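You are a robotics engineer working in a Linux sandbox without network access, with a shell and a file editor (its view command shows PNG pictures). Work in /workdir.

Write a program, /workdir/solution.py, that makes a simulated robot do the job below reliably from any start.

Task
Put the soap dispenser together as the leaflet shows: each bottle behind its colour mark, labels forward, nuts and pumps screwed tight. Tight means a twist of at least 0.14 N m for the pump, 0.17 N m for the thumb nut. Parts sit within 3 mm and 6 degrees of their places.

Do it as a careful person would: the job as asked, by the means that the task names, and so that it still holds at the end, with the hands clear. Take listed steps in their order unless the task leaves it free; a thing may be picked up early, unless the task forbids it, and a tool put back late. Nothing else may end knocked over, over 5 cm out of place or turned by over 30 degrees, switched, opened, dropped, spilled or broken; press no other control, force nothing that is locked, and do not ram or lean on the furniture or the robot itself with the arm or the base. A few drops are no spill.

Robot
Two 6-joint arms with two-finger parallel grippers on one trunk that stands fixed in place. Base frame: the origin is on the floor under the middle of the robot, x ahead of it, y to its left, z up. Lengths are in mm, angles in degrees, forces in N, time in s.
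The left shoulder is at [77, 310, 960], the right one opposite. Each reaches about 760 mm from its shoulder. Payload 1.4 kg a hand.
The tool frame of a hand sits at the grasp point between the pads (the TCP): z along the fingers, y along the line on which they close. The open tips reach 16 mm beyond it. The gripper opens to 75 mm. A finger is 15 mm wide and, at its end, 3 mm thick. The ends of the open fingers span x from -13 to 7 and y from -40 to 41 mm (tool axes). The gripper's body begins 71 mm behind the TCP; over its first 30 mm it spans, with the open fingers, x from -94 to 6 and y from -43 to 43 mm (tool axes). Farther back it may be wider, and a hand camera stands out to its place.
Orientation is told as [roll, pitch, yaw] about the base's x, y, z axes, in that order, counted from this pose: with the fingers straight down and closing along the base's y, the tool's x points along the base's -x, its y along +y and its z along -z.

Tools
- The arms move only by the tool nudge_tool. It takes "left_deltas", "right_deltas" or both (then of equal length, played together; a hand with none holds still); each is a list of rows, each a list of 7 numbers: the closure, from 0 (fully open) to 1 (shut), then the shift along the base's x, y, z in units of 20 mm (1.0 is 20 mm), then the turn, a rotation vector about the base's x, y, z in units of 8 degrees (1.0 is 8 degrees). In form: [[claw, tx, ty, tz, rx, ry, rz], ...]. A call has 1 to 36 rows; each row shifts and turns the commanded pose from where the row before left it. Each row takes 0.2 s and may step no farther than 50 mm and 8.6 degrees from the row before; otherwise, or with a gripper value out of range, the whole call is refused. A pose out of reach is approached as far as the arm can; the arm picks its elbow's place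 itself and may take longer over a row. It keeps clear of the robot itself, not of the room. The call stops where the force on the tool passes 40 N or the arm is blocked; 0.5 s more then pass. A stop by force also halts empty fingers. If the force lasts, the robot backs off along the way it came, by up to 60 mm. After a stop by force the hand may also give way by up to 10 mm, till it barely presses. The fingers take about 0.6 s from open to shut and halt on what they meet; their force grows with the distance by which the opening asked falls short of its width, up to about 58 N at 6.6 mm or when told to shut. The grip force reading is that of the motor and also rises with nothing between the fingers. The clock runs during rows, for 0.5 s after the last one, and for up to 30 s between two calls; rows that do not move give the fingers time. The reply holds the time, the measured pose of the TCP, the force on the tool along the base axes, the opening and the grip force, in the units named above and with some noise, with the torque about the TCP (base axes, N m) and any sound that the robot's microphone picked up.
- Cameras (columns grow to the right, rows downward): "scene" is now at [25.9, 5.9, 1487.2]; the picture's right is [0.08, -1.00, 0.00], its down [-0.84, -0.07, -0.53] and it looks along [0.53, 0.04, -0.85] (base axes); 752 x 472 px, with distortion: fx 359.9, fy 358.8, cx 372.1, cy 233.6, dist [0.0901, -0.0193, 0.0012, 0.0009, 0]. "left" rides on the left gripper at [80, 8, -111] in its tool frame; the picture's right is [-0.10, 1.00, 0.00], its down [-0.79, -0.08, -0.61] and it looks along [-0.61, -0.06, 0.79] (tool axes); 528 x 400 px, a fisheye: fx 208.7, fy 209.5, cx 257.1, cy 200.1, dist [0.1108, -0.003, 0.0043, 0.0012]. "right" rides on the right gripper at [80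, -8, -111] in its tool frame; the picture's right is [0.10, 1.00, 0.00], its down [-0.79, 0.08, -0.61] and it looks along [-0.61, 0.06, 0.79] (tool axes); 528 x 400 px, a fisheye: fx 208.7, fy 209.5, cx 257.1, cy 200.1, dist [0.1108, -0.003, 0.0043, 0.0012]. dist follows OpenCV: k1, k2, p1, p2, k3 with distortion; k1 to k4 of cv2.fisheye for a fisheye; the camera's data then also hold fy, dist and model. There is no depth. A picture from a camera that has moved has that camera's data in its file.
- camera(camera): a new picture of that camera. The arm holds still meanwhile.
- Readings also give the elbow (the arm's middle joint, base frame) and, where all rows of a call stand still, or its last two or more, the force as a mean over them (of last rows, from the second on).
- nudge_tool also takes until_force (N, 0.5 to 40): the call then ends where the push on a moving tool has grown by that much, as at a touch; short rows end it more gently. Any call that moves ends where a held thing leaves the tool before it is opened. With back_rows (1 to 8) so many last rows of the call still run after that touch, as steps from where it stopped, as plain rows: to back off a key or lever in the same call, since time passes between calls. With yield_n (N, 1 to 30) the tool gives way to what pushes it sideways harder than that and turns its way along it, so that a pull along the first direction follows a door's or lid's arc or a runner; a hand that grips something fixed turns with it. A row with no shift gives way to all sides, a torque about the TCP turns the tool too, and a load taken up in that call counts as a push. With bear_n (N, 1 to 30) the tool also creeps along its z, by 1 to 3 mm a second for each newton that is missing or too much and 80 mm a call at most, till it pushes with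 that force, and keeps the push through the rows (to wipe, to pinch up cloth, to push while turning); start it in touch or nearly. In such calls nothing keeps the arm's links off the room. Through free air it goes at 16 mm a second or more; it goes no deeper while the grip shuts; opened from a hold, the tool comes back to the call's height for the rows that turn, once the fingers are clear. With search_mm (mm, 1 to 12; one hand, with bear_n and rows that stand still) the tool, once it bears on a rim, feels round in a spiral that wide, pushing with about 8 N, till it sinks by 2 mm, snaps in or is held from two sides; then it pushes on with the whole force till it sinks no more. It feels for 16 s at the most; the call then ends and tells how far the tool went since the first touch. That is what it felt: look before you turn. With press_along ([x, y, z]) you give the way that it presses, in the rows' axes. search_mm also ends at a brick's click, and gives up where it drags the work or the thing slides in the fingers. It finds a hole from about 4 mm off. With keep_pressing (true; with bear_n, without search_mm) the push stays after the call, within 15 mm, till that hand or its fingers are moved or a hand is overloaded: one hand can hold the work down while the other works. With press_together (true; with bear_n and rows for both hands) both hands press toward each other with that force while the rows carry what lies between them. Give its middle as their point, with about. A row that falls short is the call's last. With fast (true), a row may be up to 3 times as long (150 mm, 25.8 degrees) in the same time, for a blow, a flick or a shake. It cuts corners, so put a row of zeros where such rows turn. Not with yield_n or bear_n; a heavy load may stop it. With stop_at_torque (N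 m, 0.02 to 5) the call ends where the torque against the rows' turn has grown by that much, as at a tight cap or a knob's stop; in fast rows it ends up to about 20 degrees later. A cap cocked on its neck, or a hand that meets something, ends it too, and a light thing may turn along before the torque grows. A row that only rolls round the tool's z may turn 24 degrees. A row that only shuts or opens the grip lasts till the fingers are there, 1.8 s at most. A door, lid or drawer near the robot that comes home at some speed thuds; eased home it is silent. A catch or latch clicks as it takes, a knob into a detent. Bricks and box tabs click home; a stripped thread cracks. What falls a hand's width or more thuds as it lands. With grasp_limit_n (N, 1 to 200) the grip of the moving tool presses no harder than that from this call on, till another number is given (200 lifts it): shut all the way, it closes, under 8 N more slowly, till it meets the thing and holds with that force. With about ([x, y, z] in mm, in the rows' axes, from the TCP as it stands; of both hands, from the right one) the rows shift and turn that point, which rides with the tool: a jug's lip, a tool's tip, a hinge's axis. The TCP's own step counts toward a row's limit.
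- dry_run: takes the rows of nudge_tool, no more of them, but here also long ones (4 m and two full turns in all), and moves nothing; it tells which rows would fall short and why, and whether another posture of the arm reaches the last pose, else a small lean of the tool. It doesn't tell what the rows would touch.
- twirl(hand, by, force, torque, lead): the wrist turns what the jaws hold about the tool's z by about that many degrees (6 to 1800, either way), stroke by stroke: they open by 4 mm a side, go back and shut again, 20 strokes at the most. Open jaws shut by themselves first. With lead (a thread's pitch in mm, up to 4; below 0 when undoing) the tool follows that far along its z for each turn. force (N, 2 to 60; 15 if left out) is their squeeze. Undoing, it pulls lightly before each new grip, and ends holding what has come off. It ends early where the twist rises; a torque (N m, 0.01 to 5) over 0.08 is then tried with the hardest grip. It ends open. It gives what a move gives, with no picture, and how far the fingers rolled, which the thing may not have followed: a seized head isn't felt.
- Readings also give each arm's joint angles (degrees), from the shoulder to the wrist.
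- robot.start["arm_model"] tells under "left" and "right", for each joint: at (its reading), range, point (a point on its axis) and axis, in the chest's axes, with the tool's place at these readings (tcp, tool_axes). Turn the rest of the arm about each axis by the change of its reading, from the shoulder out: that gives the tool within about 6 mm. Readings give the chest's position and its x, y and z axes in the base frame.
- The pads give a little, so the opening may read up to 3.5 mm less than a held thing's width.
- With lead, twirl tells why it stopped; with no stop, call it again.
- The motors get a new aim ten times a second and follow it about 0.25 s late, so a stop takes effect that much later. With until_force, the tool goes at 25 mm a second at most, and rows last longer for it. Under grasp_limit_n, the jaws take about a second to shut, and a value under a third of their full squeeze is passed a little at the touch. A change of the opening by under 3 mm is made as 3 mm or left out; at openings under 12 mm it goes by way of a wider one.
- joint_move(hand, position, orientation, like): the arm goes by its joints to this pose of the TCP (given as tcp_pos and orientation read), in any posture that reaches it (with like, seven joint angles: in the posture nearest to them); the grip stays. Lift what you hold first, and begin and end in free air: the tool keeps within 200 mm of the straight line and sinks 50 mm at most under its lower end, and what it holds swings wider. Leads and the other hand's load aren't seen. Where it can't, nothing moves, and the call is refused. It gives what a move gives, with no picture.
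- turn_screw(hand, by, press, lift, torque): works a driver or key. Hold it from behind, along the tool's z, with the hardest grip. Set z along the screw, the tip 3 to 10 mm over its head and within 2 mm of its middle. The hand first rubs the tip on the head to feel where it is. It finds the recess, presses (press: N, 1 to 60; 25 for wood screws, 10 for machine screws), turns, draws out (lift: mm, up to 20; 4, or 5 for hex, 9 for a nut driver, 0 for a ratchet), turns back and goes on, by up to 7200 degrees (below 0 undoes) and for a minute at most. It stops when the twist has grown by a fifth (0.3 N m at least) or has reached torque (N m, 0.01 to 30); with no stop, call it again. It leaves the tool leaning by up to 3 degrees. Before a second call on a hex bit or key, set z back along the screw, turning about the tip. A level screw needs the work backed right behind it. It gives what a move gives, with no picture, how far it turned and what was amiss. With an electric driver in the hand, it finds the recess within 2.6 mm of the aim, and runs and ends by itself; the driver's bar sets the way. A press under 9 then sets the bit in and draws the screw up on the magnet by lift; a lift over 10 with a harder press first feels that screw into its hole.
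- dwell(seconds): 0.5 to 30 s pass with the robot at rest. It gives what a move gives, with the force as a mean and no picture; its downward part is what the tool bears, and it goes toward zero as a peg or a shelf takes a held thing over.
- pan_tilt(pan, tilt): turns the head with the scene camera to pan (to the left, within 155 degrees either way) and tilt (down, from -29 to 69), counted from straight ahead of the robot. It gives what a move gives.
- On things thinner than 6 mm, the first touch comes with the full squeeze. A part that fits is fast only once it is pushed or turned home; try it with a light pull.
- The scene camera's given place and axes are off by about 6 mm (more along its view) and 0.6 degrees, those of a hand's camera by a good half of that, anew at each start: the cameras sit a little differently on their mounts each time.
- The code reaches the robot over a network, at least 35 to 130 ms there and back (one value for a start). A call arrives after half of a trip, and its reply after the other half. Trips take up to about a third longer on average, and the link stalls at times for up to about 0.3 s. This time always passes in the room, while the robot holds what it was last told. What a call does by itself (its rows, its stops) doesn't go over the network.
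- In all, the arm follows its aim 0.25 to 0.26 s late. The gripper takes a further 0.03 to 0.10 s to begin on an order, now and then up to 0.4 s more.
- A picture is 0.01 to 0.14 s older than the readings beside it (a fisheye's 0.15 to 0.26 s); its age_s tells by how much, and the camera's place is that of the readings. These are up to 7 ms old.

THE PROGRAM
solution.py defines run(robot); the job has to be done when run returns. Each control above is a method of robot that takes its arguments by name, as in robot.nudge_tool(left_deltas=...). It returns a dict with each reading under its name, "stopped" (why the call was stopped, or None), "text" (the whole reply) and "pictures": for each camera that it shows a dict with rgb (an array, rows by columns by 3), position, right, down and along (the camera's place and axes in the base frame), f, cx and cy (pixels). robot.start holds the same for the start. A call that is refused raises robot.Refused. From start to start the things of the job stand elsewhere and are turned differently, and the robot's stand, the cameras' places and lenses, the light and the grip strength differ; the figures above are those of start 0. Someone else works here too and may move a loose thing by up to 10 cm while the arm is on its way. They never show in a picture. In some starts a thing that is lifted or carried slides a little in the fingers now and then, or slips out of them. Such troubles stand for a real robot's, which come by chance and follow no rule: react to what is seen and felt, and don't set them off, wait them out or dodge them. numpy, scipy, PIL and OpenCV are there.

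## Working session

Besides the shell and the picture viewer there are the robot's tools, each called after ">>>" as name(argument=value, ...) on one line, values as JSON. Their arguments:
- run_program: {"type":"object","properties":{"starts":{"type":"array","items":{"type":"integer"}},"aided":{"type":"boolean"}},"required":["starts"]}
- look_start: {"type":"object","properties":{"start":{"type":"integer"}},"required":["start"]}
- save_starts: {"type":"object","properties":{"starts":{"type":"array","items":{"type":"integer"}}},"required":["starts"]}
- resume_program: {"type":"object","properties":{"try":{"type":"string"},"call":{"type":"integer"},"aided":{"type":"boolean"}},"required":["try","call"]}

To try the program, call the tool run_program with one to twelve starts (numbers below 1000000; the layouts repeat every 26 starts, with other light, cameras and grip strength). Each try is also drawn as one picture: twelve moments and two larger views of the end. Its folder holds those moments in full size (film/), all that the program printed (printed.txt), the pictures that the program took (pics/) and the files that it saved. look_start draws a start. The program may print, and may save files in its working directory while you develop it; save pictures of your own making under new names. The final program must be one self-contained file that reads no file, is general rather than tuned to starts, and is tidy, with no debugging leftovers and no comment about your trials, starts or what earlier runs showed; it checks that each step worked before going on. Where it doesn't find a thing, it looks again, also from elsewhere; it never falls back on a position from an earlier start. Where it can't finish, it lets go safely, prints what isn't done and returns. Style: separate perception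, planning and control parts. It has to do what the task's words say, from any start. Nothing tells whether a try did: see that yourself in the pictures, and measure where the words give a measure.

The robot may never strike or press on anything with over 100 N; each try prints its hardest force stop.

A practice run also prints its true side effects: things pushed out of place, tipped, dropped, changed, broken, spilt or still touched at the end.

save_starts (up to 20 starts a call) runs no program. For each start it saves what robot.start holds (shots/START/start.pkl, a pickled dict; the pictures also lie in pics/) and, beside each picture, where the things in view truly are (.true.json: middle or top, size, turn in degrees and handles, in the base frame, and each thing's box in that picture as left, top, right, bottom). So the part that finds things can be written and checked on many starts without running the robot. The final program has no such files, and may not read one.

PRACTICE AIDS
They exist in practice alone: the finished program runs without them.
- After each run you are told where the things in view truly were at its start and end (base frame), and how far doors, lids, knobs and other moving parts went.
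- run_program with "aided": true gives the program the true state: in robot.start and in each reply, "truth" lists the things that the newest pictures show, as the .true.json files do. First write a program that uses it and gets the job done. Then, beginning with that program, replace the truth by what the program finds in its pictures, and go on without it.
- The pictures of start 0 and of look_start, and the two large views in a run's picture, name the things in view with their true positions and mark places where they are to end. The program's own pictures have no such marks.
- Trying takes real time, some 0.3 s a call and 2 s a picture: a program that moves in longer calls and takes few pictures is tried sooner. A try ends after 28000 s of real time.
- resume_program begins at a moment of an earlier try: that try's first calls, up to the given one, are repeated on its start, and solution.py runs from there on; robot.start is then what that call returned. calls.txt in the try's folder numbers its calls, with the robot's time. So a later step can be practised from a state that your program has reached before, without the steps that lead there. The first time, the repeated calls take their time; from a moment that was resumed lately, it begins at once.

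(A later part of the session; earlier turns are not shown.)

```bash
cd /workdir; cat src/m7_arm.py; sed -n 1,200p src/m8_hands.py
```

```text
# ==================================================================================================
# Control: one arm
# ==================================================================================================

TRAVEL_STEP = np.array([4.0, 4, 4, 6, 6, 8])      # degrees of each joint in one row
BACKSWING = np.array([0.9, 0.9, 0.9, 0.9, 1.2, 1.2])
FRICTION = np.array([[-0.38, -1.2, -0.85, -0.7, -0.65, -0.57], [0.38, 1.0, 0.7, 0.55, 0.6, 0.57]])


def joint_line(start, end):
    count = max(2, int(np.ceil((abs(end - start) / TRAVEL_STEP).max())))
    return [start + (end - start) * share for share in eased(count)]


def straight_line(start, end, step):
    span = max(length(end[:3, 3] - start[:3, 3]), 2.5 * length(turn_vector(inverse(start) @ end)))
    return [blend(start, end, share) for share in eased(max(2, int(np.ceil(span / step))))]


class Arm:
    """One arm. It is sent to true poses; the world model turns them into motor angles.

    A joint stops short of its command by its friction, so each command leads by what that joint
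    was last seen to trail in that direction.
    """

    def __init__(self, robot, world, hand):
        self.robot, self.world, self.hand = robot, world, hand
        self.reply = robot.start
        self.command = read_pose(robot.start, hand)
        self.aim = self.joints.copy()
        self.way = np.ones(6)
        self.trail, self.unloaded_trail = FRICTION.copy(), FRICTION.copy()
        self.closure = 0.0

    @property
    def joints(self):
        return self.world.joints[self.hand]

    @property
    def pose(self):
        return self.world.pose(self.hand)

    @property
    def opening(self):
        return self.reply[self.hand + "_gripper_width"]

    @property
    def twist(self):
        """The torque (N m) against a clockwise turn about the vertical."""
        return self.reply[self.hand + "_wrist_torque"][2]

    def _send(self, commands, rest, play, **options):
        """Play commanded joint angles, one row each unless a step is too long for a row."""
        rows = []
        for joints in commands:
            pose = tool_at(self.hand, np.clip(joints, LOWEST - 1, HIGHEST + 1))
            shift, turn = pose[:3, 3] - self.command[:3, 3], turn_vector(pose @ inverse(self.command))
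            count = 1 + int(max(length(shift) / 49, length(turn) / 8.5))
            shift, turn = np.round(shift / count, 1), np.round(turn / count, 2)     # as the robot rounds them
            rows += [[self.closure, *(shift / 20).tolist(), *(turn / 8).tolist()]] * count
            self.command = frame(rotation(count * turn) @ self.command[:3, :3], self.command[:3, 3] + count * shift)
        rows += [[self.closure] + [0.0] * 6] * rest
        for first in range(0, len(rows), 36):
            self._read(self.robot.nudge_tool(**{self.hand + "_deltas": rows[first:first + 36]}, **options), play)

    def _read(self, reply, play):
        self.reply, reading = reply, read_pose(reply, self.hand)
        self.world.arm_moved(self.hand, joints_at(self.hand, reading), play, self.opening)
        if reply["stopped"]:
            self.command, self.aim = reading, self.joints.copy()
            raise Trouble(f"the {self.hand} arm was stopped: {reply['stopped']}")

    def _restate_command(self):
        """Rows are relative. If the free arm is farther off than friction explains, name the commanded pose."""
        off = joints_at(self.hand, self.command) - self.joints
        if max((FRICTION[0] - off).max(), (off - FRICTION[1]).max()) > 0.8:
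            with contextlib.suppress(self.robot.Refused):
                self._read(self.robot.joint_move(hand=self.hand, position=self.command[:3, 3].tolist(),
                                                 orientation=orientation(self.command).tolist(),
                                                 like=list(self.reply[self.hand + "_joint angles"])),
                           self.world.play[self.hand])

    def _follow(self, path, free):
        """Go through these motor angles. In free air, learn from where the joints end."""
        play, commands, run = self.world.play[self.hand], [], np.zeros(6)
        for joints in path:
            onward = (joints - self.aim) * self.way
            step = self.way * np.where(onward > -0.1, np.maximum(onward, 0), onward)
            run = np.where(step * self.way < 0, 0, run) + abs(step)
            self.way = np.where(step * self.way < 0, -self.way, self.way)
            self.aim = self.aim + step
            play = np.clip(play + step / 0.2, -1, 1)
            commands.append(self.aim + self.trail[(self.way > 0).astype(int), range(6)])
        self._send(commands, 2 + free, play)
        if free and self.closure < 1:
            self._restate_command()
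        if free:
            lag = np.clip(self.aim - self.joints, -1, 1)
            self.trail[(self.way > 0).astype(int), range(6)] += 0.6 * (run > 0.6) * lag
            self.trail = np.clip(self.trail, FRICTION - 1.6, FRICTION + 1.6)

    def _motor_joints(self, pose, play=np.zeros(6)):
        joints = self.world.motor_joints(self.hand, pose, play)
        if joint_room(joints) < min(-2, joint_room(self.joints) - 2):
            raise Trouble(f"a pose is out of the {self.hand} arm's reach")
        return joints

    def move(self, poses, free=True):
        self._follow([self._motor_joints(pose) for pose in poses], free)

    def slide(self, start, end, step=5.0, free=True):
        self.move(straight_line(start, end, step), free)

    def withdraw(self, shift):
        """Move by this shift, or as much of it as is within reach. Returns by how much the arm fell short of that."""
        poses = [self.pose, *straight_line(self.pose, moved(*shift) @ self.pose, 9.0)]
        rooms = [joint_room(self.world.motor_joints(self.hand, pose)) for pose in poses[1:]]
        poses = poses[:1 + (np.minimum.accumulate(rooms) > 0).sum()]
        self.move(poses[1:], free=self.closure < 1)
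        return length(poses[-1][:3, 3] - self.pose[:3, 3])

    def settle(self, pose):
        """Come to a pose from a little above it, with every joint moving, so that none is left stuck."""
        way = self._motor_joints(pose) - self.world.motor_joints(self.hand, moved(z=12) @ pose)
        way = np.where(abs(way) > 0.25, np.sign(way), (1, 1, 1, 1, -1, 1)) * np.maximum(abs(way), BACKSWING)
        end = self._motor_joints(pose, np.sign(way))
        self._follow(joint_line(self.aim, end - way) + [end - way * share for share in np.linspace(1, 0, 5)], True)

    def relax(self):
        """Stop pushing on what the hand touches."""
        slack = self.joints + FRICTION.mean(0)
        self._send(joint_line(joints_at(self.hand, self.command), slack), 2, self.world.play[self.hand])
        self.aim = self.joints.copy()

    def open(self, opening):
        closure = float(np.clip(1 - opening / FULL_OPENING, 0, 1))
        if closure != self.closure:
            if self.closure == 1:
                self.trail = self.unloaded_trail.copy()
            self.closure = closure
            self._send([], 3, self.world.play[self.hand])

    def shut(self, force):
        self.closure, self.unloaded_trail = 1.0, self.trail.copy()
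        self._send([], 3, self.world.play[self.hand], grasp_limit_n=force)


# ==================================================================================================
# Control: handling parts under the hand cameras
# ==================================================================================================

PADS = np.array([[0, -15, 8], [0, 15, 8]])        # points of the tool by which it is lined up
SWAY = (0.5, 0.2, 0.5, 0.5, 1.0, 0.5)             # how far a held part may settle in the grip unseen
SEATED = (1.0, 1.0, 1.5, 1.5, 1.5, 1.5)           # how far a part that was let go may be off
TIGHT = 0.25              # N m over the twist of free running: well above what either part needs

# A part goes in from a hover, where it is lined up so closely (mm). Each step then lowers it to a
# depth, and it has to get below a height to count as having gone in. All are counted from its seat.
Feed = namedtuple("Feed", "hover within steps")


def circling(pose, middle, radius):
    """Poses that go twice round a small circle about a pose while they rock about the vertical."""
    angles = np.linspace(0, 4 * np.pi, 19)[1:]
    radii = radius * np.sqrt(abs(np.sin(angles / 4)))
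    return [moved(r * np.cos(a), r * np.sin(a)) @ about(middle, turned(z=0.6 * r * np.sin(1.5 * a))) @ pose
            for a, r in zip(angles, radii)]


def steps_to(start, end):
    """Angles from just after the start to the end, close enough for one row each."""
    return np.linspace(start, end, 2 + int(abs(end - start) / 7.5))[1:]


class Hands:
    """Both arms: travelling, lining up, taking, feeding in and letting go."""

    def __init__(self, robot, world, watch):
        self.world, self.watch = world, watch
        self.arms = {hand: Arm(robot, world, hand) for hand in SIDE}
        self.parked = set()
        self.sources = {}         # the parent and the pose from which each part was taken

    # ---- getting about

    def park(self, *hands):
        for hand in hands:
            if hand not in self.parked:
                self.arms[hand].move(plan_route(self.world, hand, parking_pose(hand)))
                self.parked.add(hand)

    def travel(self, hand, pose):
        self.park(*(other for other in SIDE if other != hand))
        route = plan_route(self.world, hand, pose)
        self.parked.discard(hand)
        self.arms[hand].move(route)

    def miss(self, name, goal, points):
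        errors = carry(self.world.pose(name), points) - carry(goal, points)
        return max(length(errors[:, :2]).max(), abs(errors[:, 2]).max() / 2)

    def close_in(self, hand, name, goal, points, within):
        """Bring the tool, or the part in it, to a goal by the arm's readings."""
        for tries in range(5):
            if self.miss(name, goal, points) < within * (0.8 + 0.1 * tries):
                return
            self.arms[hand].settle(goal @ self.world.pose(hand, name))
            if tries and self.miss(name, goal, points) > 7:
                raise Trouble(f"something holds the {hand} hand back")

    def line_up(self, hand, name, goal, points, within, *expected):
        """The same under the hand's camera. The goal is a function, as the pictures make it better known."""
        for looks in range(6):
            self.close_in(hand, name, goal(), points, within * (1 + 0.12 * looks))
            self.watch.see(hand, *expected)
            if self.miss(name, goal(), points) < within * (1 + 0.15 * looks):
                return
        raise Trouble(f"the {hand} hand could not be lined up")

    # ---- taking and letting go

    def grips(self, hand, name):
        width = kind_of(name).width
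        return max(0.4 * width, width - 5.5) < self.arms[hand].opening < width + 3

    def shut_on(self, hand, name, force):
        self.arms[hand].shut(force)
        if not self.grips(hand, name):
            raise Trouble(f"the fingers did not close on the {name}")

    def grip(self, name, plan):
        world, kind, hand, arm = self.world, kind_of(name), plan.hand, self.arms[plan.hand]

        def over(height):
            return moved(z=height) @ world.pose(name) @ plan.grasp

        arm.open(kind.opening)
        self.travel(hand, over(kind.above + 15))
        world.loosen(name, spread_on_plane(1.5, 1.5))
        self.watch.see(hand, name)
        self.line_up(hand, hand, lambda: over(kind.above), PADS, 1.8, name)
        arm.slide(over(kind.above), over(0))
        self.shut_on(hand, name, kind.force)

    def take(self, name, plan):
        """Grip a part and lift it. The pads square it up; along them it stays as it was met."""
        world, hand, arm = self.world, plan.hand, self.arms[plan.hand]
        self.grip(name, plan)
        self.sources[name] = world.parent(name), world.pose(name, world.parent(name))
        along = (inverse(plan.grasp) @ world.pose(hand, name))[:3, 3] * (1, 0, 1)
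        world.put(name, inverse(plan.square @ moved(*along)), (1.5, 1, 1.5, 2, 2, 2), hand)
        self.lift(hand, name)
        self.check_load(hand, name)

    def lift(self, hand, name):
        """Raise a held part, at first only a little. One that does not come free is left where it is."""
        world, arm = self.world, self.arms[hand]
        arm.relax()
        height = arm.pose[2, 3] + kind_of(name).lift
        if arm.withdraw((0, 0, 24)) > 18 and self.grips(hand, name):
            self.let_go(hand, name, "holder", world.pose(name, "holder"), (2, 2, 3, 2, 2, 5))
            raise Trouble(f"the {name} sticks")
        arm.withdraw((0, 0, height - arm.pose[2, 3]))

    def check_load(self, hand, name, *expected):
        if not self.grips(hand, name):
            raise Trouble(f"the {name} slipped out")
        self.world.loosen(name, SWAY)
        self.watch.see(hand, name, *expected)

    def bring(self, hand, name, pose):
        """Carry a part to a pose near the holder, and look there."""
        self.travel(hand, pose @ self.world.pose(hand, name))
        self.world.loosen("holder", spread_on_plane(0.7, 0.3))
        self.check_load(hand, name, "holder")

    def shift(self, hand, name, start, end, step=4.0):
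        grip = self.world.pose(hand, name)
        self.arms[hand].slide(start @ grip, end @ grip, step, free=False)

    def let_go(self, hand, name, parent, pose, spread=SEATED):
        """Open the fingers, believe the part to have this pose on its parent, and draw back along its axis."""
        arm, up = self.arms[hand], self.world.pose(name)[:3, 2]
        arm.relax()
        arm.open(kind_of(name).opening)
        self.world.put(name, pose, spread, parent)
        arm.withdraw(up * (kind_of(name).above + 17))

    def drag(self, plan):
        """Slide the holder by one of its walls, taking some of its weight off the table."""
        world, arm, kind = self.world, self.arms[plan.hand], KINDS["holder"]
        self.grip("holder", plan)
        grip, goal = world.pose(plan.hand, "holder"), plan.way.seat
        sent, aim = moved(z=kind.lift) @ world.pose("holder"), moved(z=kind.lift) @ goal
        arm.slide(arm.pose, sent @ grip, free=False)
        try:
            for _ in range(3):
                arm.slide(sent @ grip, aim @ grip, 6, free=False)
                now, sent = arm.pose @ inverse(grip), aim
                shift, turn = np.clip(goal[:2, 3] - now[:2, 3], -12, 12), np.clip(wrap(heading(goal) - heading(now)), -5, 5)
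                if length(shift) < 5 and abs(turn) < 3:
                    break
                aim = moved(*shift) @ aim @ turned(z=turn)
            arm.slide(sent @ grip, upright(*now[:2, 3], TABLE - 2, heading(now)) @ grip, free=False)
        finally:
            now = arm.pose @ inverse(grip)
            world.put("holder", upright(*now[:2, 3], TABLE, heading(now)), spread_on_plane(4, 3))
        self.let_go(plan.hand, "holder", None, world.pose("holder"), spread_on_plane(4, 3))
        self.watch.see(plan.hand, "holder")

    # ---- feeding parts in

    def feed(self, hand, name, seat, points, feed):
        """Lower a held part into its seat (a function, as the seat's pose keeps being learnt)."""
        def over(height):
            return moved(z=height) @ seat()

        def goes_in(depth, entered):
            for radius in (0, 1.2, 2.4, 3.6):
                if radius:
                    tool = over(depth - 5 * radius) @ self.world.pose(hand, name)
                    self.arms[hand].move(circling(tool, seat()[:3, 3], radius), free=False)
                self.check_load(hand, name, "holder")
                if (carry(self.world.pose(name), points) - carry(seat(), points))[:, 2].max() < entered:
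                    return True
            return False

        for _ in range(4):
            self.line_up(hand, name, lambda: over(feed.hover), points, feed.within, name, "holder")
            height = feed.hover
            for depth, entered in feed.steps:
                self.shift(hand, name, over(height), over(depth))
                height = depth
                if not goes_in(depth, entered):
                    break
            else:
                return
            self.shift(hand, name, over(height), over(feed.hover))
        raise Trouble(f"the {name} would not go in")

    def leave_on_thread(self, hand, name, seat, depth, angle):
        """Turn a part that is pressed on its thread by this angle, and let go."""
        world, grip = self.world, self.world.pose(hand, name)
        if angle:
            self.arms[hand].move([moved(z=depth) @ seat @ turned(z=-turn) @ grip for turn in steps_to(0, angle)], False)
        pose = world.pose(name, "holder")
        self.let_go(hand, name, "holder", upright(*pose[:3, 3], heading(pose)), (1, 1, 1.5, 1, 1, 3))
```

```bash
cd /workdir; sed -n 200,400p src/m8_hands.py; cat tmp/devtools.py
```

```text
        self.let_go(hand, name, "holder", upright(*pose[:3, 3], heading(pose)), (1, 1, 1.5, 1, 1, 3))

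    # ---- getting out of trouble

    def put_back(self, hand, name):
        """Return a held part to where it was taken from."""
        world, kind, (parent, pose) = self.world, kind_of(name), self.sources[name]

        def over(height):
            return moved(z=height) @ world.pose(parent) @ pose

        if world.pose(name)[2, 3] < world.pose("holder")[2, 3] + 125 + kind.lift:
            self.lift(hand, name)
        self.travel(hand, over(kind.lift) @ world.pose(hand, name))
        self.line_up(hand, name, lambda: over(kind.lift), part_points(world.shapes[name]), 3)
        self.shift(hand, name, over(kind.lift), over(-2))
        self.let_go(hand, name, parent, pose, spread_on_plane(3, 3))

    def set_down(self, hand, name):
        """Lower a held part until it touches something, and let go."""
        arm = self.arms[hand]
        goal = arm.pose
        while arm.pose[2, 3] - goal[2, 3] < 9 and goal[2, 3] > TABLE:
            goal = moved(z=-8) @ goal
            arm.move([goal], free=False)
        self.let_go(hand, name, None, self.world.pose(name))
        self.watch.suspects.add(name)

    def clear(self):
        """Whatever the hands were doing, leave them empty and parked."""
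        world = self.world
        for hand, arm in self.arms.items():
            name = world.held(hand)
            for release in (self.put_back, self.set_down):
                if name and world.held(hand) and self.grips(hand, name):
                    with contextlib.suppress(Trouble):
                        release(hand, name)
            if world.held(hand):
                world.put(name, world.pose(name), SEATED)
                world.forget(name)
            if arm.closure == 1:
                arm.relax()
                arm.open(arm.opening + 16)
            if hand not in self.parked:
                arm.withdraw((0, 0, 50))
        self.park(*SIDE)


class Screwing:
    """Turns a nut or a pump that stands on its thread, stroke by stroke."""

    def __init__(self, hands, name):
        self.hands, self.world, self.name = hands, hands.world, name
        self.kind, self.thread = kind_of(name), THREADS[name.split()[-1]]
        self.hand, self.tilt, self.first, self.last = choose_strokes(self.world, name)
        self.arm, self.hover = hands.arms[self.hand], max(self.thread.rise, self.kind.above)
        self.yaw = None           # of the hand, once it is at the part
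        self.free_twists = [0.08]

    @property
    def height(self):
        """How far the part still is over its seat."""
        return self.world.pose(self.name, "holder")[2, 3] - self.thread.seat

    def _around(self, yaw, rise=0.0):
        point = self.world.pose(self.name)[:3, 3] + (0, 0, self.thread.grip + rise)
        return grasp_pose(point, yaw, self.tilt, self.thread.pad)

    def _grip_yaw(self, end, sense):
        """The yaw nearest to one end of the strokes at which a nozzle lies in the gap between the fingers."""
        if self.world.shapes[self.name].period == 1:
            return end
        off = wrap(sense * (heading(self.world.pose(self.name)) + 90 - end) - 75, 180) + 75
        return end + sense * max(0.0, off - 15)

    def _grip(self, yaw, force):
        hands, arm, rise = self.hands, self.arm, self.thread.rise
        if self.yaw is None:
            rise = self.hover
            arm.open(self.kind.opening)
            hands.travel(self.hand, self._around(yaw, rise + 5))
            hands.watch.see(self.hand, self.name)
        else:
            if rise:
                arm.slide(self._around(self.yaw), self._around(self.yaw, rise), 8)
            arm.move([self._around(turn, rise) for turn in steps_to(self.yaw, yaw)])
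        if rise:
            hands.line_up(self.hand, self.hand, lambda: self._around(yaw, rise), PADS, 2.2, self.name)
            arm.slide(self._around(yaw, rise), self._around(yaw), 6)
        hands.close_in(self.hand, self.hand, self._around(yaw), PADS, 4)
        hands.shut_on(self.hand, self.name, force)
        self.yaw = yaw

    def _release(self):
        self.arm.relax()
        self.arm.open(self.kind.opening)
        self.hands.watch.see(self.hand, self.name)

    def _believe_turned(self, angle, sunk, spread):
        pose = moved(z=-sunk) @ self.world.pose(self.name, "holder") @ turned(z=angle)
        self.world.put(self.name, pose, spread, "holder")

    def point(self, goal):
        """Raise a part that has not been turned yet clear of its thread, and set it back with this yaw in the holder."""
        world, hands, hand, name = self.world, self.hands, self.hand, self.name
        for _ in range(2):
            start = world.pose(name, "holder")
            turn = wrap(goal - heading(start))
            if abs(turn) < 4:
                return
            self._grip(self._grip_yaw(self.last, 1) if turn > 0 else self._grip_yaw(self.first, -1), self.kind.force)
            turn = np.clip(self.yaw + turn, self.last, self.first) - self.yaw
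            self.arm.relax()
            self.arm.slide(self._around(self.yaw), self._around(self.yaw, 12), 3, free=False)
            hands.watch.see(hand, name);note('TZ',self.arm.twist)
            self.arm.move([self._around(self.yaw + t, 12) for t in steps_to(0, turn)], free=False)
            hands.watch.see(hand, name);note('TZ',self.arm.twist)
            self.yaw += turn
            self.arm.slide(self._around(self.yaw, 12), self._around(self.yaw, -3), 3, free=False)
            self._believe_turned(turn, 0, (0.5, 0.5, 0.5, 0.5, 0.5, 4))
            self._release()

    def tighten(self):
        """Screw the part down until it resists with the twist that counts as tight."""
        force = 32.0
        for _ in range(int(16 / self.thread.pitch) + 6):
            self._grip(self._grip_yaw(self.first, -1), force)
            twists = self._stroke()
            self._release()
            if self.height < 1.2 and (twists > TIGHT).sum() > 1:
                self.arm.withdraw((0, 0, self.hover + 8))
                return
            if (twists > TIGHT / 2).sum() > 1:
                if force > 50:
                    break
                force += 10
        raise Trouble(f"the {self.name} did not come tight")

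    def _stroke(self):
        """Turn clockwise, in small chunks near the seat. Returns the twists met."""
        arm, thread, start = self.arm, self.thread, self.yaw
        descent = thread.pitch / 360
        free_run = (self.height - 0.7 - 0.4 * thread.pitch) / descent
        followed, twists = 0.0, np.zeros(0)
        while self.yaw > self.last + 2 and (twists > TIGHT).sum() < 2:
            left = free_run - (start - self.yaw)
            free = left > 2 * thread.chunk
            end = max(self.last, self.yaw - (min(90.0, left) if free else thread.chunk / (1 + 0.7 * (twists > TIGHT).any())))
            arm.move([self._around(turn, (turn - start) * descent - 1) for turn in steps_to(self.yaw, end)], free=False)
            twists = np.append(twists, arm.twist - np.median(self.free_twists))
            if free and twists[-1] < TIGHT:
                self.free_twists.append(arm.twist)
            followed += (self.yaw - end) * (twists[-1] < TIGHT)
            self.yaw = end
        self._believe_turned(-followed, followed * descent, (0.5, 0.5, 0.3 * thread.pitch, 0.3, 0.3, 6))
        return twists




import pickle,time,base64,zlib,traceback,functools
np.set_printoptions(suppress=True,linewidth=200,precision=2)
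TR=open('trace.txt','w');JOB=[None];SPY=[None]
def fmt(x): return str(np.round(x,2)) if isinstance(x,(float,np.floating)) else str(np.round(x,1)) if isinstance(x,np.ndarray) else str(x)
def note(*a):
    s=SPY[0];TR.write('%4d %5.0f '%(s.n,s.t)+' '.join(map(fmt,a))+'\n');TR.flush()
def rel(W,a,b):
    T=W.pose(a,b);return np.r_[T[:3,3],turn_vector(T)].round(1)
TNAMES={'dispenser holder':'holder','lock plate':'plate','thumb nut':'nut','drip pan':'pan','pump':'pump','bottle board':'bottle board','pump board':'pump board','shampoo refill bottle':'orange bottle','conditioner refill bottle':'white bottle','body wash refill bottle':'green bottle'}
CENTRE={'holder':(0,0,58),'plate':(0,0,2),'nut':(0,0,7.5),'pan':(0,0,8.5),'pump':(0,-5.5,-7.7),'bottle':(0,0,57),'board':(0,0,4)}
def true_of(W,name):
    tr=SPY[0].truth
    if not tr or name not in W.nodes: return None
    k=name if name in TNAMES.values() else name.split()[-1]
    c=carry(W.pose(name),CENTRE[name.split()[-1]])
    ts=[t for t in tr if TNAMES.get(t['name'])==k]
    return min(ts,key=lambda t:length(np.array(t['centre'])-c)) if ts else None
def true_rel(W,name):
    """true centre in the true holder's frame, yaw, tilt, and the estimate's error in that frame"""
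    t,h=true_of(W,name),true_of(W,'holder')
    if t is None: return ''
    H=upright(*h['centre'][:2],740,h['yaw']) if h and name!='holder' else frame()
    E=W.pose(name,'holder') if h and name!='holder' else W.pose(name)
    c=carry(inverse(H),t['centre']);y=wrap(t['yaw']-heading(H));e=carry(E,CENTRE[name.split()[-1]])-c
    return 'T(%.1f %.1f %.0f y%.0f t%s) err(%.1f %.1f %.1f y%.0f l%.0f)'%(*c,y,t['tilt'],*e,wrap(heading(E)-y,W.shapes[name].period) if name in W.shapes else 0,lean(E))
class Spy:
    def __init__(s,r): s._r=r;s.n=0;s.t=r.start['time_s'];s.start=r.start;s.Refused=r.Refused;s.truth=r.start.get('truth');s.last=None;s.log=[];s.pics=0
    def __getattr__(s,k):
        f=getattr(s._r,k)
        def g(**kw):
            out=f(**kw);s.n+=1;s.last=out;s.t=out.get('time_s',s.t)
            if out.get('truth'): s.truth=out['truth']
            if out.get('stopped'): note('STOP',k,out['stopped'])
            if k=='joint_move': note('JOINTMOVE')
            snd=[l for l in out.get('text','').split('\n') if 'sound' in l.lower() or 'thud' in l.lower() or 'click' in l.lower()]
            if snd: note('SOUND',snd)
            s.log.append((s.n,k,kw,{a:b for a,b in out.items() if a not in('pictures','text','arm_model')}))
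            return out
        return g
def pack_world(W):
    W=W.copy();W.nodes={k:tuple(v) for k,v in W.nodes.items()};W.shapes=list(W.shapes);return W.__dict__
def unpack_world(d):
    W=World.__new__(World);W.__dict__=d;W.nodes={k:Node(*v) for k,v in W.nodes.items()};W.shapes={k:THINGS[k][0] for k in W.shapes};return W
def checkpoint(J,tag):
    A={h:{k:v for k,v in a.__dict__.items() if k not in('robot','world')} for h,a in J.hands.arms.items()}
    for a in A.values(): a['reply']={k:v for k,v in a['reply'].items() if k not in('pictures','truth','arm_model')}
    rest=lambda o,skip:{k:v for k,v in o.__dict__.items() if k not in skip}
    pickle.dump((pack_world(J.world),A,rest(J,('robot','world','watch','hands')),rest(J.watch,('robot','world','blanks')),rest(J.hands,('world','watch','arms')),FIRST[0],SPY[0].n),open('ck_%04d.pkl'%SPY[0].n,'wb'))
FIRST=[None]
def restore(robot,blob):
    Wd,A,j,w,h,first,n=pickle.loads(zlib.decompress(base64.b64decode(blob)));robot.start=first;robot.n=n;J=Job(robot);W=unpack_world(Wd);J.world.__dict__=W.__dict__
    J.__dict__.update(j);J.watch.__dict__.update(w);J.hands.__dict__.update(h)
    for k,d in A.items(): J.hands.arms[k].__dict__.update(d)
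    return J
def draw(world,view,sc=2):
    O=[view.outline(world.shapes[n],world.pose(n),world.solids(n)) for n in world.shapes];uv=np.vstack([o.pixels for o in O]+[np.zeros((0,2))])
    im=(255*np.clip(view.light/view.middle*.3,0,1)**(1/2.2)*(.6+.4*view.free[...,None])).astype(np.uint8)
    im=cv2.resize(np.ascontiguousarray(im[...,::-1]),None,fx=sc,fy=sc,interpolation=cv2.INTER_CUBIC)
    for u,v in uv: cv2.circle(im,(int(((u+.5)*sc-.5)*16),int(((v+.5)*sc-.5)*16)),11,(255,0,255),-1,cv2.LINE_AA,4)
    return im
def hook(cls,name,before=None,after=None):
    f=getattr(cls,name)
    @functools.wraps(f)
    def g(self,*a,**k):
        if before: before(self,*a)
        try: out=f(self,*a,**k)
        except Trouble as e:
            if not getattr(e,'noted',0): note('TROUBLE in',name,e);e.noted=1
            raise
        if after: after(self,out,*a)
        return out
    setattr(cls,name,g)
LAST={}
def short(n): return n if ' ' not in n else n[:2]+n.split()[-1][:2]
hook(World,'observe',after=lambda W,m,view,*a:LAST.__setitem__('m',m) if W is JOB[0].world and not a else None)
_pic=Watch.picture
def picture(self,camera):
    out=self.robot.camera(camera=camera);pickle.dump((pack_world(self.world),camera,out['pictures'][camera],out.get('truth')),open('w_%04d.pkl'%SPY[0].n,'wb'))
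    return self.world.view(out['pictures'][camera],camera)
Watch.picture=picture
def after_learn(w,out,view):
    W=w.world;cv2.imwrite('o_%04d.jpg'%SPY[0].n,draw(W,view),[1,80])
    note('  see',view.camera[0],' '.join('%s%s:%.2f/%.2f/%.2f'%('!' if n in out[1] else '',short(n),*m) for n,m in LAST.get('m',{}).items() if m.share>.1))
    n=LAST.get('focus')
    if n in W.shapes: note('     ',n,'on',W.parent(n),true_rel(W,n),'grip %s'%rel(W,n,W.parent(n)) if W.parent(n) in SIDE else '',w.labels.get(n,''))
hook(Watch,'learn',after=after_learn)
hook(Watch,'search',after=lambda w,out,view,n,*a:note('search',n,out,true_rel(w.world,n) if out else ''))
hook(Watch,'see')
def at_step(J,what,method,*a):
    LAST['focus']=a[0] if a else {'fit_plate':'plate','fit_pan':'pan'}.get(method.__name__,'holder');checkpoint(J,what);note('==',what)
    pickle.dump(SPY[0].log,open('log.pkl','wb'))
def after_step(J,ok,what,*a):
    n=LAST['focus'];note('== done' if ok else '== FAILED',what,true_rel(J.world,n),'| holder',true_rel(J.world,'holder'))
hook(Job,'attempt',at_step,after_step)
def brief(a): return [x for x in a if isinstance(x,(str,int,float))]
for _n in 'park travel line_up grip take bring let_go drag feed leave_on_thread lift put_back set_down clear shut_on'.split():
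    hook(Hands,_n,before=(lambda _n:lambda s,*a:note(_n,*brief(a)) if _n!='park' else None)(_n),after=(lambda s,o,h,*a:note('  opening',s.arms[h].opening)) if _n=='shut_on' else None)
hook(Screwing,'_stroke',after=lambda s,o:note('  stroke',s.hand,'to',s.yaw-s.last,'of',s.first-s.last,'twists',np.round(o,2).tolist(),'free',float(np.median(s.free_twists)),'h',s.height))
for _n in ('point','tighten'): hook(Screwing,_n,before=(lambda _n:lambda s,*a:note(_n,s.name,s.hand,s.tilt))(_n))
hook(Arm,'settle',after=lambda s,o,pose:note('  settle miss',(s.pose[:3,3]-pose[:3,3]),turn_vector(s.pose@inverse(pose))))
hook(Arm,'slide',after=lambda s,o,a,pose,*r:note('  slide miss',(s.pose[:3,3]-pose[:3,3]),turn_vector(s.pose@inverse(pose)),'F',np.array(s.reply[s.hand+'_force'])))
for _n in 'fit_bottle fit_plate fit_nut fit_pump fit_pan check stand_holder get_acquainted inspect'.split(): hook(Job,_n)
_cg=choose_grasp
def choose_grasp(W,n,ways):
    p=_cg(W,n,ways);note('plan',n,p.hand,'tilt',lean(p.grasp),'cost',p.way.cost);return p
BLOB=None;FROM=0;UNTIL=99
def run(robot):
    robot=SPY[0]=Spy(robot);FIRST[0]={k:v for k,v in robot.start.items() if k not in('arm_model','truth')}
    J=JOB[0]=restore(robot,BLOB) if BLOB else Job(robot);FIRST[0]={k:v for k,v in robot.start.items() if k not in('arm_model','truth')}
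    steps=J.steps;J.steps=lambda:steps()[FROM:UNTIL]
    global checkpoint
    _ck=checkpoint
    def checkpoint(J,t):
        s=J.__dict__.pop('steps');_ck(J,t);J.steps=s
    try: J.run()
    except Exception: note(traceback.format_exc());raise
    finally: pickle.dump(robot.log,open('log.pkl','wb'))
    if robot.truth:
        for n in J.world.shapes: note('END',n,true_rel(J.world,n))
```

```bash
cd /workdir; cat src/m9_job.py
```

```text
# ==================================================================================================
# Planning: the job
# ==================================================================================================

TRIES = 5                 # at each step
HEAD_PANS, HEAD_TILT = (12, -12, 34), 58
SURE = 0.975              # the odds at which a label's side counts as known
NECK_TOP = BASE[2] + BOTTLE_TOP - THREADS["pump"].seat        # over a pump's seat

BOTTLE_FEED = Feed(35, 1.5, ((16, 23), (-2, 5)))
PLATE_FEED = Feed(28, 1.2, ((15, 21.5), (-1, 9)))
NUT_FEED = Feed(13, 0.7, ((-1, 8.4),))
TUBE_FEED = Feed(NECK_TOP + TUBE + 8, 2.5, ((NECK_TOP + TUBE - 16, NECK_TOP + TUBE - 6),))
COLLAR_FEED = Feed(NECK_TOP + 4, 1.0, ((-2, 11),))
NUT_START = 60.0          # a turn that makes a nut's thread hold
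NOZZLE_START = 2.0        # a pump is tight after two turns and this much more
PAN_LEAN = 16.0
PAN_SLIDES = ((3.0, -5, -4, -6), (3.0, 12, -4, -6), (-1.0, 8, -4, -5), (-0.5, 4, 19, -6))    # arguments of tipped_pan


def tipped_pan(end, pitch, along, forward, up):
    """The pan in the holder's frame, tipped onto the front corner at one end and shifted toward that corner."""
    tipped = about((end * PAN[0], -PAN[1], 0), turned(x=PAN_LEAN) @ turned(y=end * pitch))
    return moved(end * along, PAN_Y - forward, BASE[2] + up) @ tipped


class Job:
    """The leaflet's steps. Each one first looks at how far it has got, so it can be tried again."""

    def __init__(self, robot):
        self.robot, self.world = robot, World(robot.start)
        self.watch = Watch(robot, self.world)
        self.hands = Hands(robot, self.world, self.watch)

    def steps(self):
        """What to do, by which method, and with which arguments."""
        return [("find the parts", self.get_acquainted), ("stand the holder within reach", self.stand_holder),
                *((f"put the {name} in", self.fit_bottle, name) for name in ("green bottle", "white bottle", "orange bottle")),
                ("put the lock plate on", self.fit_plate),
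                *((f"screw the {name} on", self.fit_nut, name) for name in NUTS),
                *((f"screw the {name} on", self.fit_pump, name) for name in PUMPS),
                ("put the drip pan in", self.fit_pan), ("check the dispenser", self.check)]

    def run(self):
        steps = self.steps()
        while steps and self.attempt(*steps[0]):
            steps.pop(0)
        print("Not done: " + "; ".join(step[0] for step in steps) if steps else "The dispenser is put together.")

    def attempt(self, what, method, *arguments):
        for tries in range(TRIES):
            try:
                if tries:
                    self.hands.clear()
                    self.watch.survey()
                method(*arguments)
                return True
            except (Trouble, self.robot.Refused) as trouble:
                print(f"Could not {what}: {trouble}.")
        with contextlib.suppress(Trouble, self.robot.Refused):
            self.hands.clear()
        return False

    # ---- looking

    def look_from(self, hand, place, worth):
        """Go to the view that is worth most. Returns whether there was one."""
        tool = choose_view(self.watch, hand, place, worth)
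        if tool is not None:
            self.hands.travel(hand, tool)
            self.hands.arms[hand].open(FULL_OPENING)
        return tool is not None

    def locate(self, *names):
        """Search for those of these things whose place is not known, with the head and then with the hands."""
        world = self.world
        for pan in HEAD_PANS:
            if not world.shapes.keys() >= set(names):
                self.hands.park(*SIDE)
                self.robot.pan_tilt(pan=pan, tilt=HEAD_TILT)
                self.watch.survey()
        for name in names:
            if name not in world.shapes and not (world.shapes and self.search_by_hand(name)):
                raise Trouble(f"the {name} is nowhere to be seen")

    def search_by_hand(self, name):
        world = self.world
        places = [world.pose(other)[:3, 3] for other in (name, "holder", "pump board", "bottle board") if other in world.nodes]
        for place in places:
            hand = nearest_hand(place)
            unseen = grid(place[0] + np.arange(-120, 121, 20), place[1] + np.arange(-120, 121, 20), [TABLE + 15])

            def shown(view):
                return (view.free[view.index(view.project(unseen))] > 0) & view.unhidden(unseen, world.solids())

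            for _ in range(2):
                if len(unseen) > 20 and self.look_from(hand, place, lambda view: shown(view).sum()):
                    view = self.watch.picture(hand)
                    self.watch.learn(view)
                    if self.watch.search(view, name, (place[:2] - 140, place[:2] + 140)):
                        return True
                    unseen = unseen[~shown(view)]
        return False

    def get_acquainted(self):
        """Find the parts, then let each hand look at those on its side, which calibrates its arm."""
        self.locate("holder")
        places = [pose[:3, 3] for _, pose in self.world.solids()]
        for hand in ("right", "left"):
            middle = np.mean([place for place in places if nearest_hand(place) == hand] or places, 0)
            radius = np.clip(length(middle[:2] - shoulder(hand)[:2]) - 50, 280, 390)
            point, good = from_polar(hand, (radius, bearing(hand, middle), 950, 0, 0, 0))[:3, 3], 0
            for spin in (-45, 45, 0, -80, 80):
                if good < 2:
                    self.hands.travel(hand, viewing_pose(hand, point, 10, spin))
                    good += len(self.watch.see(hand)) > 1
            if good < 2:
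                raise Trouble(f"the {hand} camera does not show the parts")

    def read_label(self, name):
        """The side of a bottle that bears its label. Looks from as many places as that takes."""
        world, labels = self.world, self.watch.labels

        def worth(view):
            odds, total = label_odds(labels[name]), 0.0
            for k in np.flatnonzero(odds > 0.01):
                sharpness = label_pixels(view, world.pose(name) @ turned(z=90 * k), others)[1]
                total += odds[k] * np.clip(sharpness - 0.22, 0, 0.4)
            return total and total * view.outline(world.shapes[name], world.pose(name)).share

        for _ in range(6):
            place, others = world.pose(name)[:3, 3], world.solids(name)
            if label_odds(labels[name]).max() > SURE or not self.look_from(nearest_hand(place), place, worth):
                break
            self.watch.see(nearest_hand(place), name)
        return int(labels[name].argmax())

    def inspect(self, hand, name):
        """Look at a part once more, from a side that differs from where the hand's camera is now."""
        world, pose = self.world, self.world.pose(name)
        before, others = world.pose(hand + " camera")[:3, 3] - pose[:3, 3], world.solids(name)

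        def worth(view):
            sight = view.pose[:3, 3] - pose[:3, 3]
            apart = length(np.cross(sight, before)) / length(sight) / length(before)
            return apart * view.outline(world.shapes[name], pose, others).share / length(sight)

        if self.look_from(hand, pose[:3, 3], worth):
            self.watch.see(hand, name)

    def sits(self, name, seat, across=2.7, up=1.5, tilt=3.0):
        """Whether a part is on the holder, close to a seat that is given in the holder's frame."""
        if name not in self.world.shapes or self.world.parent(name) != "holder":
            return False
        off, period = inverse(seat) @ self.world.pose(name, "holder"), self.world.shapes[name].period
        turn = wrap(heading(off), 360 if name in MARKS else period)
        return length(off[:2, 3]) < across and abs(off[2, 3]) < up and lean(off) < tilt and abs(turn) < 5.5

    def rest(self, name, seat):
        """Having seen that a part sits, believe that it lies flat at its seat's height."""
        pose = self.world.pose(name, "holder")
        self.world.put(name, upright(*pose[:2, 3], seat[2, 3], heading(pose)), spread_on_plane(0.5, 0.5), "holder")

    # ---- the steps

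    def stand_holder(self):
        world = self.world
        for _ in range(3):
            self.locate("holder")
            pose, goal = world.pose("holder"), choose_holder_place(world)
            now, then = reach_margin(np.array([(*T[:2, 3], heading(T)) for T in (pose, goal)]))
            if now > 3 or then < now + 10:
                return
            self.hands.drag(choose_grasp(world, "holder", [Way(goal, [blend(pose, goal, s) for s in (0.5, 1)], 0)]))

    def ways_to(self, seat, heights, cost=0.0):
        """The way straight down to a seat that is given in the holder's frame."""
        return Way(seat, [moved(z=z) @ self.world.pose("holder") @ seat for z in heights], cost)

    def bottle_ways(self, name, side):
        """Into the pocket from its front or back. A wrong turn is a stopgap, to be put right by a second grasp."""
        ways = []
        for k in range(4):
            seat = moved(MARKS[name], ROW, BASE[2]) @ turned(z=-90 * k)
            if k == side or not self.sits(name, seat):
                down = self.ways_to(seat, (BOTTLE_FEED.hover + 8, 0), 0 if k == side else 60 + 10 * ((k - side) % 2 == 0))
                ways += [down._replace(poses=[self.world.pose("holder") @ moved(0, y, BOTTLE_FEED.hover + 14) @ seat,
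                                              *down.poses]) for y in (-65, 65)]
        return sorted(ways, key=lambda way: way.cost)

    def fit_bottle(self, name):
        world, hands = self.world, self.hands
        self.locate("holder", name)
        for _ in range(4):
            side = self.read_label(name)
            seat = moved(MARKS[name], ROW, BASE[2]) @ turned(z=-90 * side)
            if self.sits(name, seat):
                self.rest(name, seat)
                return
            plan, in_pocket = choose_grasp(world, name, self.bottle_ways(name, side)), world.parent(name) == "holder"
            hand, entry = plan.hand, inverse(world.pose("holder")) @ plan.way.poses[0]
            hands.take(name, plan)
            if in_pocket:
                out = upright(*entry[:3, 3], heading(world.pose(name, "holder")))
                hands.shift(hand, name, world.pose(name), world.pose("holder") @ out, 8)
            hands.bring(hand, name, world.pose("holder") @ entry)
            if self.watch.labels[name].argmax() != side:
                raise Trouble("its label is on another side")
            hover = moved(z=BOTTLE_FEED.hover + 6) @ plan.way.seat
            hands.shift(hand, name, world.pose("holder") @ entry, world.pose("holder") @ hover, 8)
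            hands.feed(hand, name, lambda: world.pose("holder") @ plan.way.seat, grid([-20, 20], [-20, 20], [0]), BOTTLE_FEED)
            hands.let_go(hand, name, "holder", plan.way.seat)
            self.watch.see(hand, name)
        raise Trouble("it does not sit as it should")

    def fit_plate(self):
        world, hands, seat = self.world, self.hands, moved(0, ROW, POST_TOP)
        self.locate("holder", "plate")
        if not self.sits("plate", seat, tilt=1.5):
            plan = choose_grasp(world, "plate", [self.ways_to(seat @ turned(z=yaw), (45, 0)) for yaw in (0, 180)])
            hands.take("plate", plan)
            hands.bring(plan.hand, "plate", moved(z=45) @ world.pose("holder") @ plan.way.seat)
            hands.feed(plan.hand, "plate", lambda: world.pose("holder") @ plan.way.seat,
                       grid([-POST, POST], [0], [0]), PLATE_FEED)
            hands.let_go(plan.hand, "plate", "holder", moved(z=1) @ plan.way.seat, (1, 1, 2.5, 2, 1.5, 1))
            self.watch.see(plan.hand, "plate")
            if not self.sits("plate", seat, tilt=1.5):
                self.inspect(plan.hand, "plate")
            if not self.sits("plate", seat, tilt=1.5):
                raise Trouble("it does not lie on the posts")
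        self.rest("plate", seat)

    def is_threaded(self, name, axis, highest):
        """Whether a part stands on a thread whose seat is given in the holder's frame."""
        if name not in self.world.shapes or self.world.parent(name) != "holder":
            return False
        off = inverse(axis) @ self.world.pose(name, "holder")
        return length(off[:2, 3]) < 2.7 and -1.5 < off[2, 3] < highest and lean(off) < 5

    def fit_nut(self, name):
        world, hands = self.world, self.hands
        seat = moved(POST * (2 * NUTS.index(name) - 1), ROW, THREADS["nut"].seat)
        self.locate("holder", name)
        if not self.is_threaded(name, seat, 8.4):
            ways = [self.ways_to(seat @ turned(z=yaw), (30, 0)) for yaw in range(0, 360, 10)]
            ways = [way._replace(poses=[*way.poses, way.poses[-1] @ turned(z=-NUT_START)]) for way in ways]
            plan = choose_grasp(world, name, ways)
            hands.take(name, plan)
            hands.bring(plan.hand, name, moved(z=30) @ world.pose("holder") @ plan.way.seat)
            hands.feed(plan.hand, name, lambda: world.pose("holder") @ plan.way.seat, np.zeros((1, 3)), NUT_FEED)
            hands.leave_on_thread(plan.hand, name, world.pose("holder") @ plan.way.seat, NUT_FEED.steps[-1][0], NUT_START)
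            self.watch.see(plan.hand, name)
            if not self.is_threaded(name, seat, 8.4):
                raise Trouble("it did not take the thread")
        Screwing(hands, name).tighten()
        self.rest(name, seat)

    def neck_seat(self, bottle, yaw=0.0):
        """Where a pump sits on a bottle, in the holder's frame."""
        return upright(*carry(self.world.pose(bottle, "holder"), (0, 0, SHOULDER))[:2], THREADS["pump"].seat, yaw)

    def fit_pump(self, name):
        """The pumps go on from the bottle farthest from their board, so the hand need not reach over one."""
        world, hands = self.world, self.hands
        self.locate("holder", name, *MARKS)
        bottle = next((bottle for bottle in MARKS if self.is_threaded(name, self.neck_seat(bottle), 11)), None)
        if bottle is None:
            bare = [bottle for bottle in MARKS
                    if not any(self.is_threaded(pump, self.neck_seat(bottle), 11) for pump in PUMPS)]
            bottle = max(bare, key=lambda bottle: length(world.pose(bottle)[:3, 3] - shoulder("right")))
            plan = choose_grasp(world, name, [self.ways_to(self.neck_seat(bottle, -yaw), (TUBE_FEED.hover + 6, 0), yaw / 60)
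                                              for yaw in range(10, 360, 10)])

            def seat():
                return world.pose("holder") @ self.neck_seat(bottle, heading(plan.way.seat))

            hands.take(name, plan)
            hands.bring(plan.hand, name, moved(z=TUBE_FEED.hover + 6) @ seat())
            hands.feed(plan.hand, name, seat, np.array([(0, 0, -TUBE), (0, 0, 0)]), TUBE_FEED)
            hands.shift(plan.hand, name, moved(z=TUBE_FEED.steps[-1][0]) @ seat(), moved(z=COLLAR_FEED.hover + 4) @ seat(), 6)
            hands.feed(plan.hand, name, seat, np.zeros((1, 3)), COLLAR_FEED)
            hands.leave_on_thread(plan.hand, name, seat(), 0, 0)
            world.loosen(bottle, spread_on_plane(0.5, 1.5))
            self.watch.see(plan.hand, name)
            if not self.is_threaded(name, self.neck_seat(bottle), 11):
                raise Trouble("it does not stand on the neck")
        screwing = Screwing(hands, name)
        if screwing.height > 5.5:
            screwing.point(NOZZLE_START)
        world.loosen(bottle, spread_on_plane(0.5, 1.5))
        screwing.tighten()
        world.loosen(bottle, spread_on_plane(0.5, 1.5))

    def pan_lies_flat(self):
        if not self.sits("pan", moved(0, PAN_Y, BASE[2]), up=3, tilt=6):
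            return False
        corners = carry(self.world.pose("pan", "holder"), grid([-1, 1], [-1, 1], [0]) * PAN)
        return corners[:, 2].max() < BASE[2] + 2.3

    def fit_pan(self):
        """The bottles leave room only for a leaning hand. So the pan is set down on a corner, slid against
        the rim's end, laid on its front edge, slid against the rim's front, and let go."""
        world, hands = self.world, self.hands
        self.locate("holder", "pan")
        if self.pan_lies_flat():
            return
        ways = [self.ways_to(tipped_pan(end, *PAN_SLIDES[0][:3], 0) @ turned(z=yaw), (0,)) for end in (-1, 1) for yaw in (0, 180)]
        ways = [way._replace(poses=[world.pose("holder") @ moved(0, -18, 45) @ way.seat, *way.poses]) for way in ways]
        plan = choose_grasp(world, "pan", ways)
        hand, landing = plan.hand, plan.way.seat
        end, flip = np.sign(landing[0, 2]), turned(z=180 * (landing[0, 0] < 0))

        def over(y, z):
            return world.pose("holder") @ moved(0, y, z) @ landing

        hands.take("pan", plan)
        hands.bring(hand, "pan", over(-18, 45))
        hands.shift(hand, "pan", over(-18, 45), over(-5, 18), 6)
        hands.line_up(hand, "pan", lambda: over(-1, 12), grid([-1, 1], [0], [0]) * PAN, 1.8, "pan", "holder")
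        stops = [over(-1, 12), *(world.pose("holder") @ tipped_pan(end, *slide) @ flip for slide in PAN_SLIDES)]
        for a, b in zip(stops, stops[1:]):
            hands.shift(hand, "pan", a, b, 3)
        hands.check_load(hand, "pan")
        hands.let_go(hand, "pan", "holder", moved(0, PAN_Y, BASE[2] + 1) @ flip, (2, 2, 2, 4, 1.5, 1))
        self.watch.see(hand, "pan")
        self.inspect(hand, "pan")
        if not self.pan_lies_flat():
            raise Trouble("it does not lie in its rim")

    def check(self):
        self.hands.park(*SIDE)
        gone = self.watch.learn(self.watch.picture("scene"))[1]
        amiss = [name for name in gone if not name.endswith("board")]
        if amiss:
            raise Trouble("the head camera does not show in place: " + ", ".join(amiss))


def run(robot):
    Job(robot).run()
```

```bash
cd /workdir; ls runs | sed 's/_start.*//' | uniq -c | tr '\n' ' '; echo; grep -l "left the tool" runs/*/trace.txt | while read f; do echo "$f: $(grep -n 'left the tool' $f | grep STOP | cut -c1-90 | tr '\n' '|')"; done; cat tmp/slides.py; cat tmp/lib.py; cat tmp/panonly.py
```

```text
      1 003       1 004       1 005       3 006       2 007       1 008       6 009       1 010       2 011       1 012       1 013       1 014       1 015       1 016       1 017       1 018       1 019       1 020       1 021      12 022       4 023       8 024       1 025       6 026      12 027       1 031 
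runs/024_start33/trace.txt: 129:  77   231 STOP nudge_tool stopped in row 13 (left hand): the held thing left the tool|
runs/027_start40/trace.txt: 196: 128   330 STOP nudge_tool stopped in row 8 (right hand): the held thing left the tool|
runs/027_start41/trace.txt: 150:  94   238 STOP nudge_tool stopped in row 5 (left hand): the held thing left the tool;|
runs/027_start46/trace.txt: 116:  72   197 STOP nudge_tool stopped in row 5 (left hand): the held thing left the tool;|
runs/027_start50/trace.txt: 70:  40   120 STOP nudge_tool stopped in row 1 (left hand): the held thing left the tool; |136:  84   214 STOP nudge_tool stopped in row 6 (left hand): the held thing left the tool;|
runs/027_start51/trace.txt: 157: 100   257 STOP nudge_tool stopped in row 29 (left hand): the held thing left the tool|
import re,sys,glob,numpy as np
for f in sorted(sum([glob.glob(f'/workdir/runs/{r}_start*/trace.txt') for r in sys.argv[1:]],[])):
    last=None
    for l in open(f):
        if ' take ' in l: last=None
        if 'STOP' in l or 'SOUND' in l: print(f.split('/')[3],l.strip()[:150])
        m=re.search(r'^ *(\d+) +\d+ +(.*) on (left|right) T\((.*?)\) err\((.*?)\) grip \[(.*?)\]',l)
        if m:
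            g=np.array(m[6].split(),float);e=np.array(m[5].split()[:3],float)
            if last is not None and np.linalg.norm(g[:3]-last[:3])>2.2 and not ('nut' in m[2] and np.linalg.norm(e)>5): print(f.split('/')[3],m[1],m[2],(g-last)[:3].round(1),'T',m[4],'err',m[5])
            last=g
import glob,json,pickle,time,sys,os
for _f in sorted(glob.glob('/workdir/src/m*.py')): exec(compile(open(_f).read(),_f,'exec'))
np.set_printoptions(suppress=True,linewidth=200,precision=2)
def truth(s):
    T={}
    for c in ('scene','left','right'):
        for t in json.load(open(f'/workdir/shots/{s%26}/pics/000_{c}.true.json'))['things']: T[(t['name'],tuple(t['centre']))]=t
    return list(T.values())
def true_poses(tr):
    out={};n={'pump':0,'nut':0}
    for t in tr:
        k={'dispenser holder':'holder','lock plate':'plate','thumb nut':'nut','drip pan':'pan','pump':'pump','bottle board':'bottle board','pump board':'pump board','shampoo refill bottle':'orange bottle','conditioner refill bottle':'white bottle','body wash refill bottle':'green bottle'}.get(t['name'])
        if not k: continue
        T=upright(*t['centre'][:2],t['foot_top_z'][0],t['yaw'])
        if k=='pump': T=T@moved(0,5.5,60)
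        if k in n: n[k]+=1;k+=f' {n[k]}'
        out[k]=T
    return out
def shape_of(k):
    return holder_shape() if k=='holder' else board_shape(k[0]=='p') if 'board' in k else bottle_shape(k.split()[0]) if 'bottle' in k else plate_shape() if k=='plate' else pan_shape() if k=='pan' else nut_shape() if 'nut' in k else pump_shape()
def draw(world,view,names=None,sc=2,crop=True,rgb=None,pad=15):
    O=[view.outline(world.shapes[n],world.pose(n),world.solids(n)) for n in names or world.shapes];uv=np.vstack([o.pixels for o in O]);h,w=view.free.shape
    x0,y0,x1,y1=0,0,w,h
    if crop and len(uv): x0,y0=np.maximum(uv.min(0)-pad,0).astype(int);x1,y1=np.minimum(uv.max(0)+pad,[w,h]).astype(int)
    im=(255*np.clip(view.light/view.middle*.3,0,1)**(1/2.2)*(.6+.4*view.free[...,None])).astype(np.uint8)
    im=cv2.resize(np.ascontiguousarray(im[y0:y1,x0:x1,::-1]),None,fx=sc,fy=sc,interpolation=cv2.INTER_CUBIC)
    for u,v in uv: cv2.circle(im,(int(((u-x0+.5)*sc-.5)*16),int(((v-y0+.5)*sc-.5)*16)),11,(255,0,255),-1,cv2.LINE_AA,4)
    return im
def tile(ims,cols,f='/workdir/tmp/a.png',maxw=1600):
    ims=list(ims);rows=[]
    for i in range(0,len(ims),cols):
        h=max(m.shape[0] for m in ims[i:i+cols]);rows.append(np.hstack([cv2.copyMakeBorder(m,0,h-m.shape[0],0,2,0) for m in ims[i:i+cols]]))
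    w=max(r.shape[1] for r in rows);m=np.vstack([cv2.copyMakeBorder(r,0,2,0,w-r.shape[1],0) for r in rows])
    if w>maxw: m=cv2.resize(m,None,fx=maxw/w,fy=maxw/w,interpolation=cv2.INTER_AREA)
    cv2.imwrite(f,m)
def load_world(f):
    W=World.__new__(World);W.__dict__=pickle.load(open(f,'rb')) if isinstance(f,str) else f;W.nodes={k:Node(*v) for k,v in W.nodes.items()};W.shapes={k:shape_of(k) for k in W.shapes};return W
TNAMES={'dispenser holder':'holder','lock plate':'plate','thumb nut':'nut','drip pan':'pan','pump':'pump','bottle board':'bottle board','pump board':'pump board','shampoo refill bottle':'orange bottle','conditioner refill bottle':'white bottle','body wash refill bottle':'green bottle'}
CENTRE={'holder':(0,0,58),'plate':(0,0,2),'nut':(0,0,7.5),'pan':(0,0,8.5),'pump':(0,-5.5,-7.7),'bottle':(0,0,57),'board':(0,0,4)}
def load_w(f):
    Wd,cam,pic,tr=pickle.load(open(f,'rb'));W=World.__new__(World);W.__dict__=Wd;W.nodes={k:Node(*v) for k,v in W.nodes.items()};W.shapes={k:THINGS[k][0] for k in W.shapes};return W,cam,pic,tr
def true_of(W,name,tr):
    k=name if name in TNAMES.values() else name.split()[-1];c=carry(W.pose(name),CENTRE[name.split()[-1]])
    ts=[t for t in tr or [] if TNAMES.get(t['name'])==k]
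    if not ts: return None,None
    t=min(ts,key=lambda t:length(np.array(t['centre'])-c));return t,c-t['centre']
TRIES=2
_steps=Job.steps
Job.steps=lambda s:_steps(s)[:2]+_steps(s)[-2:]
```

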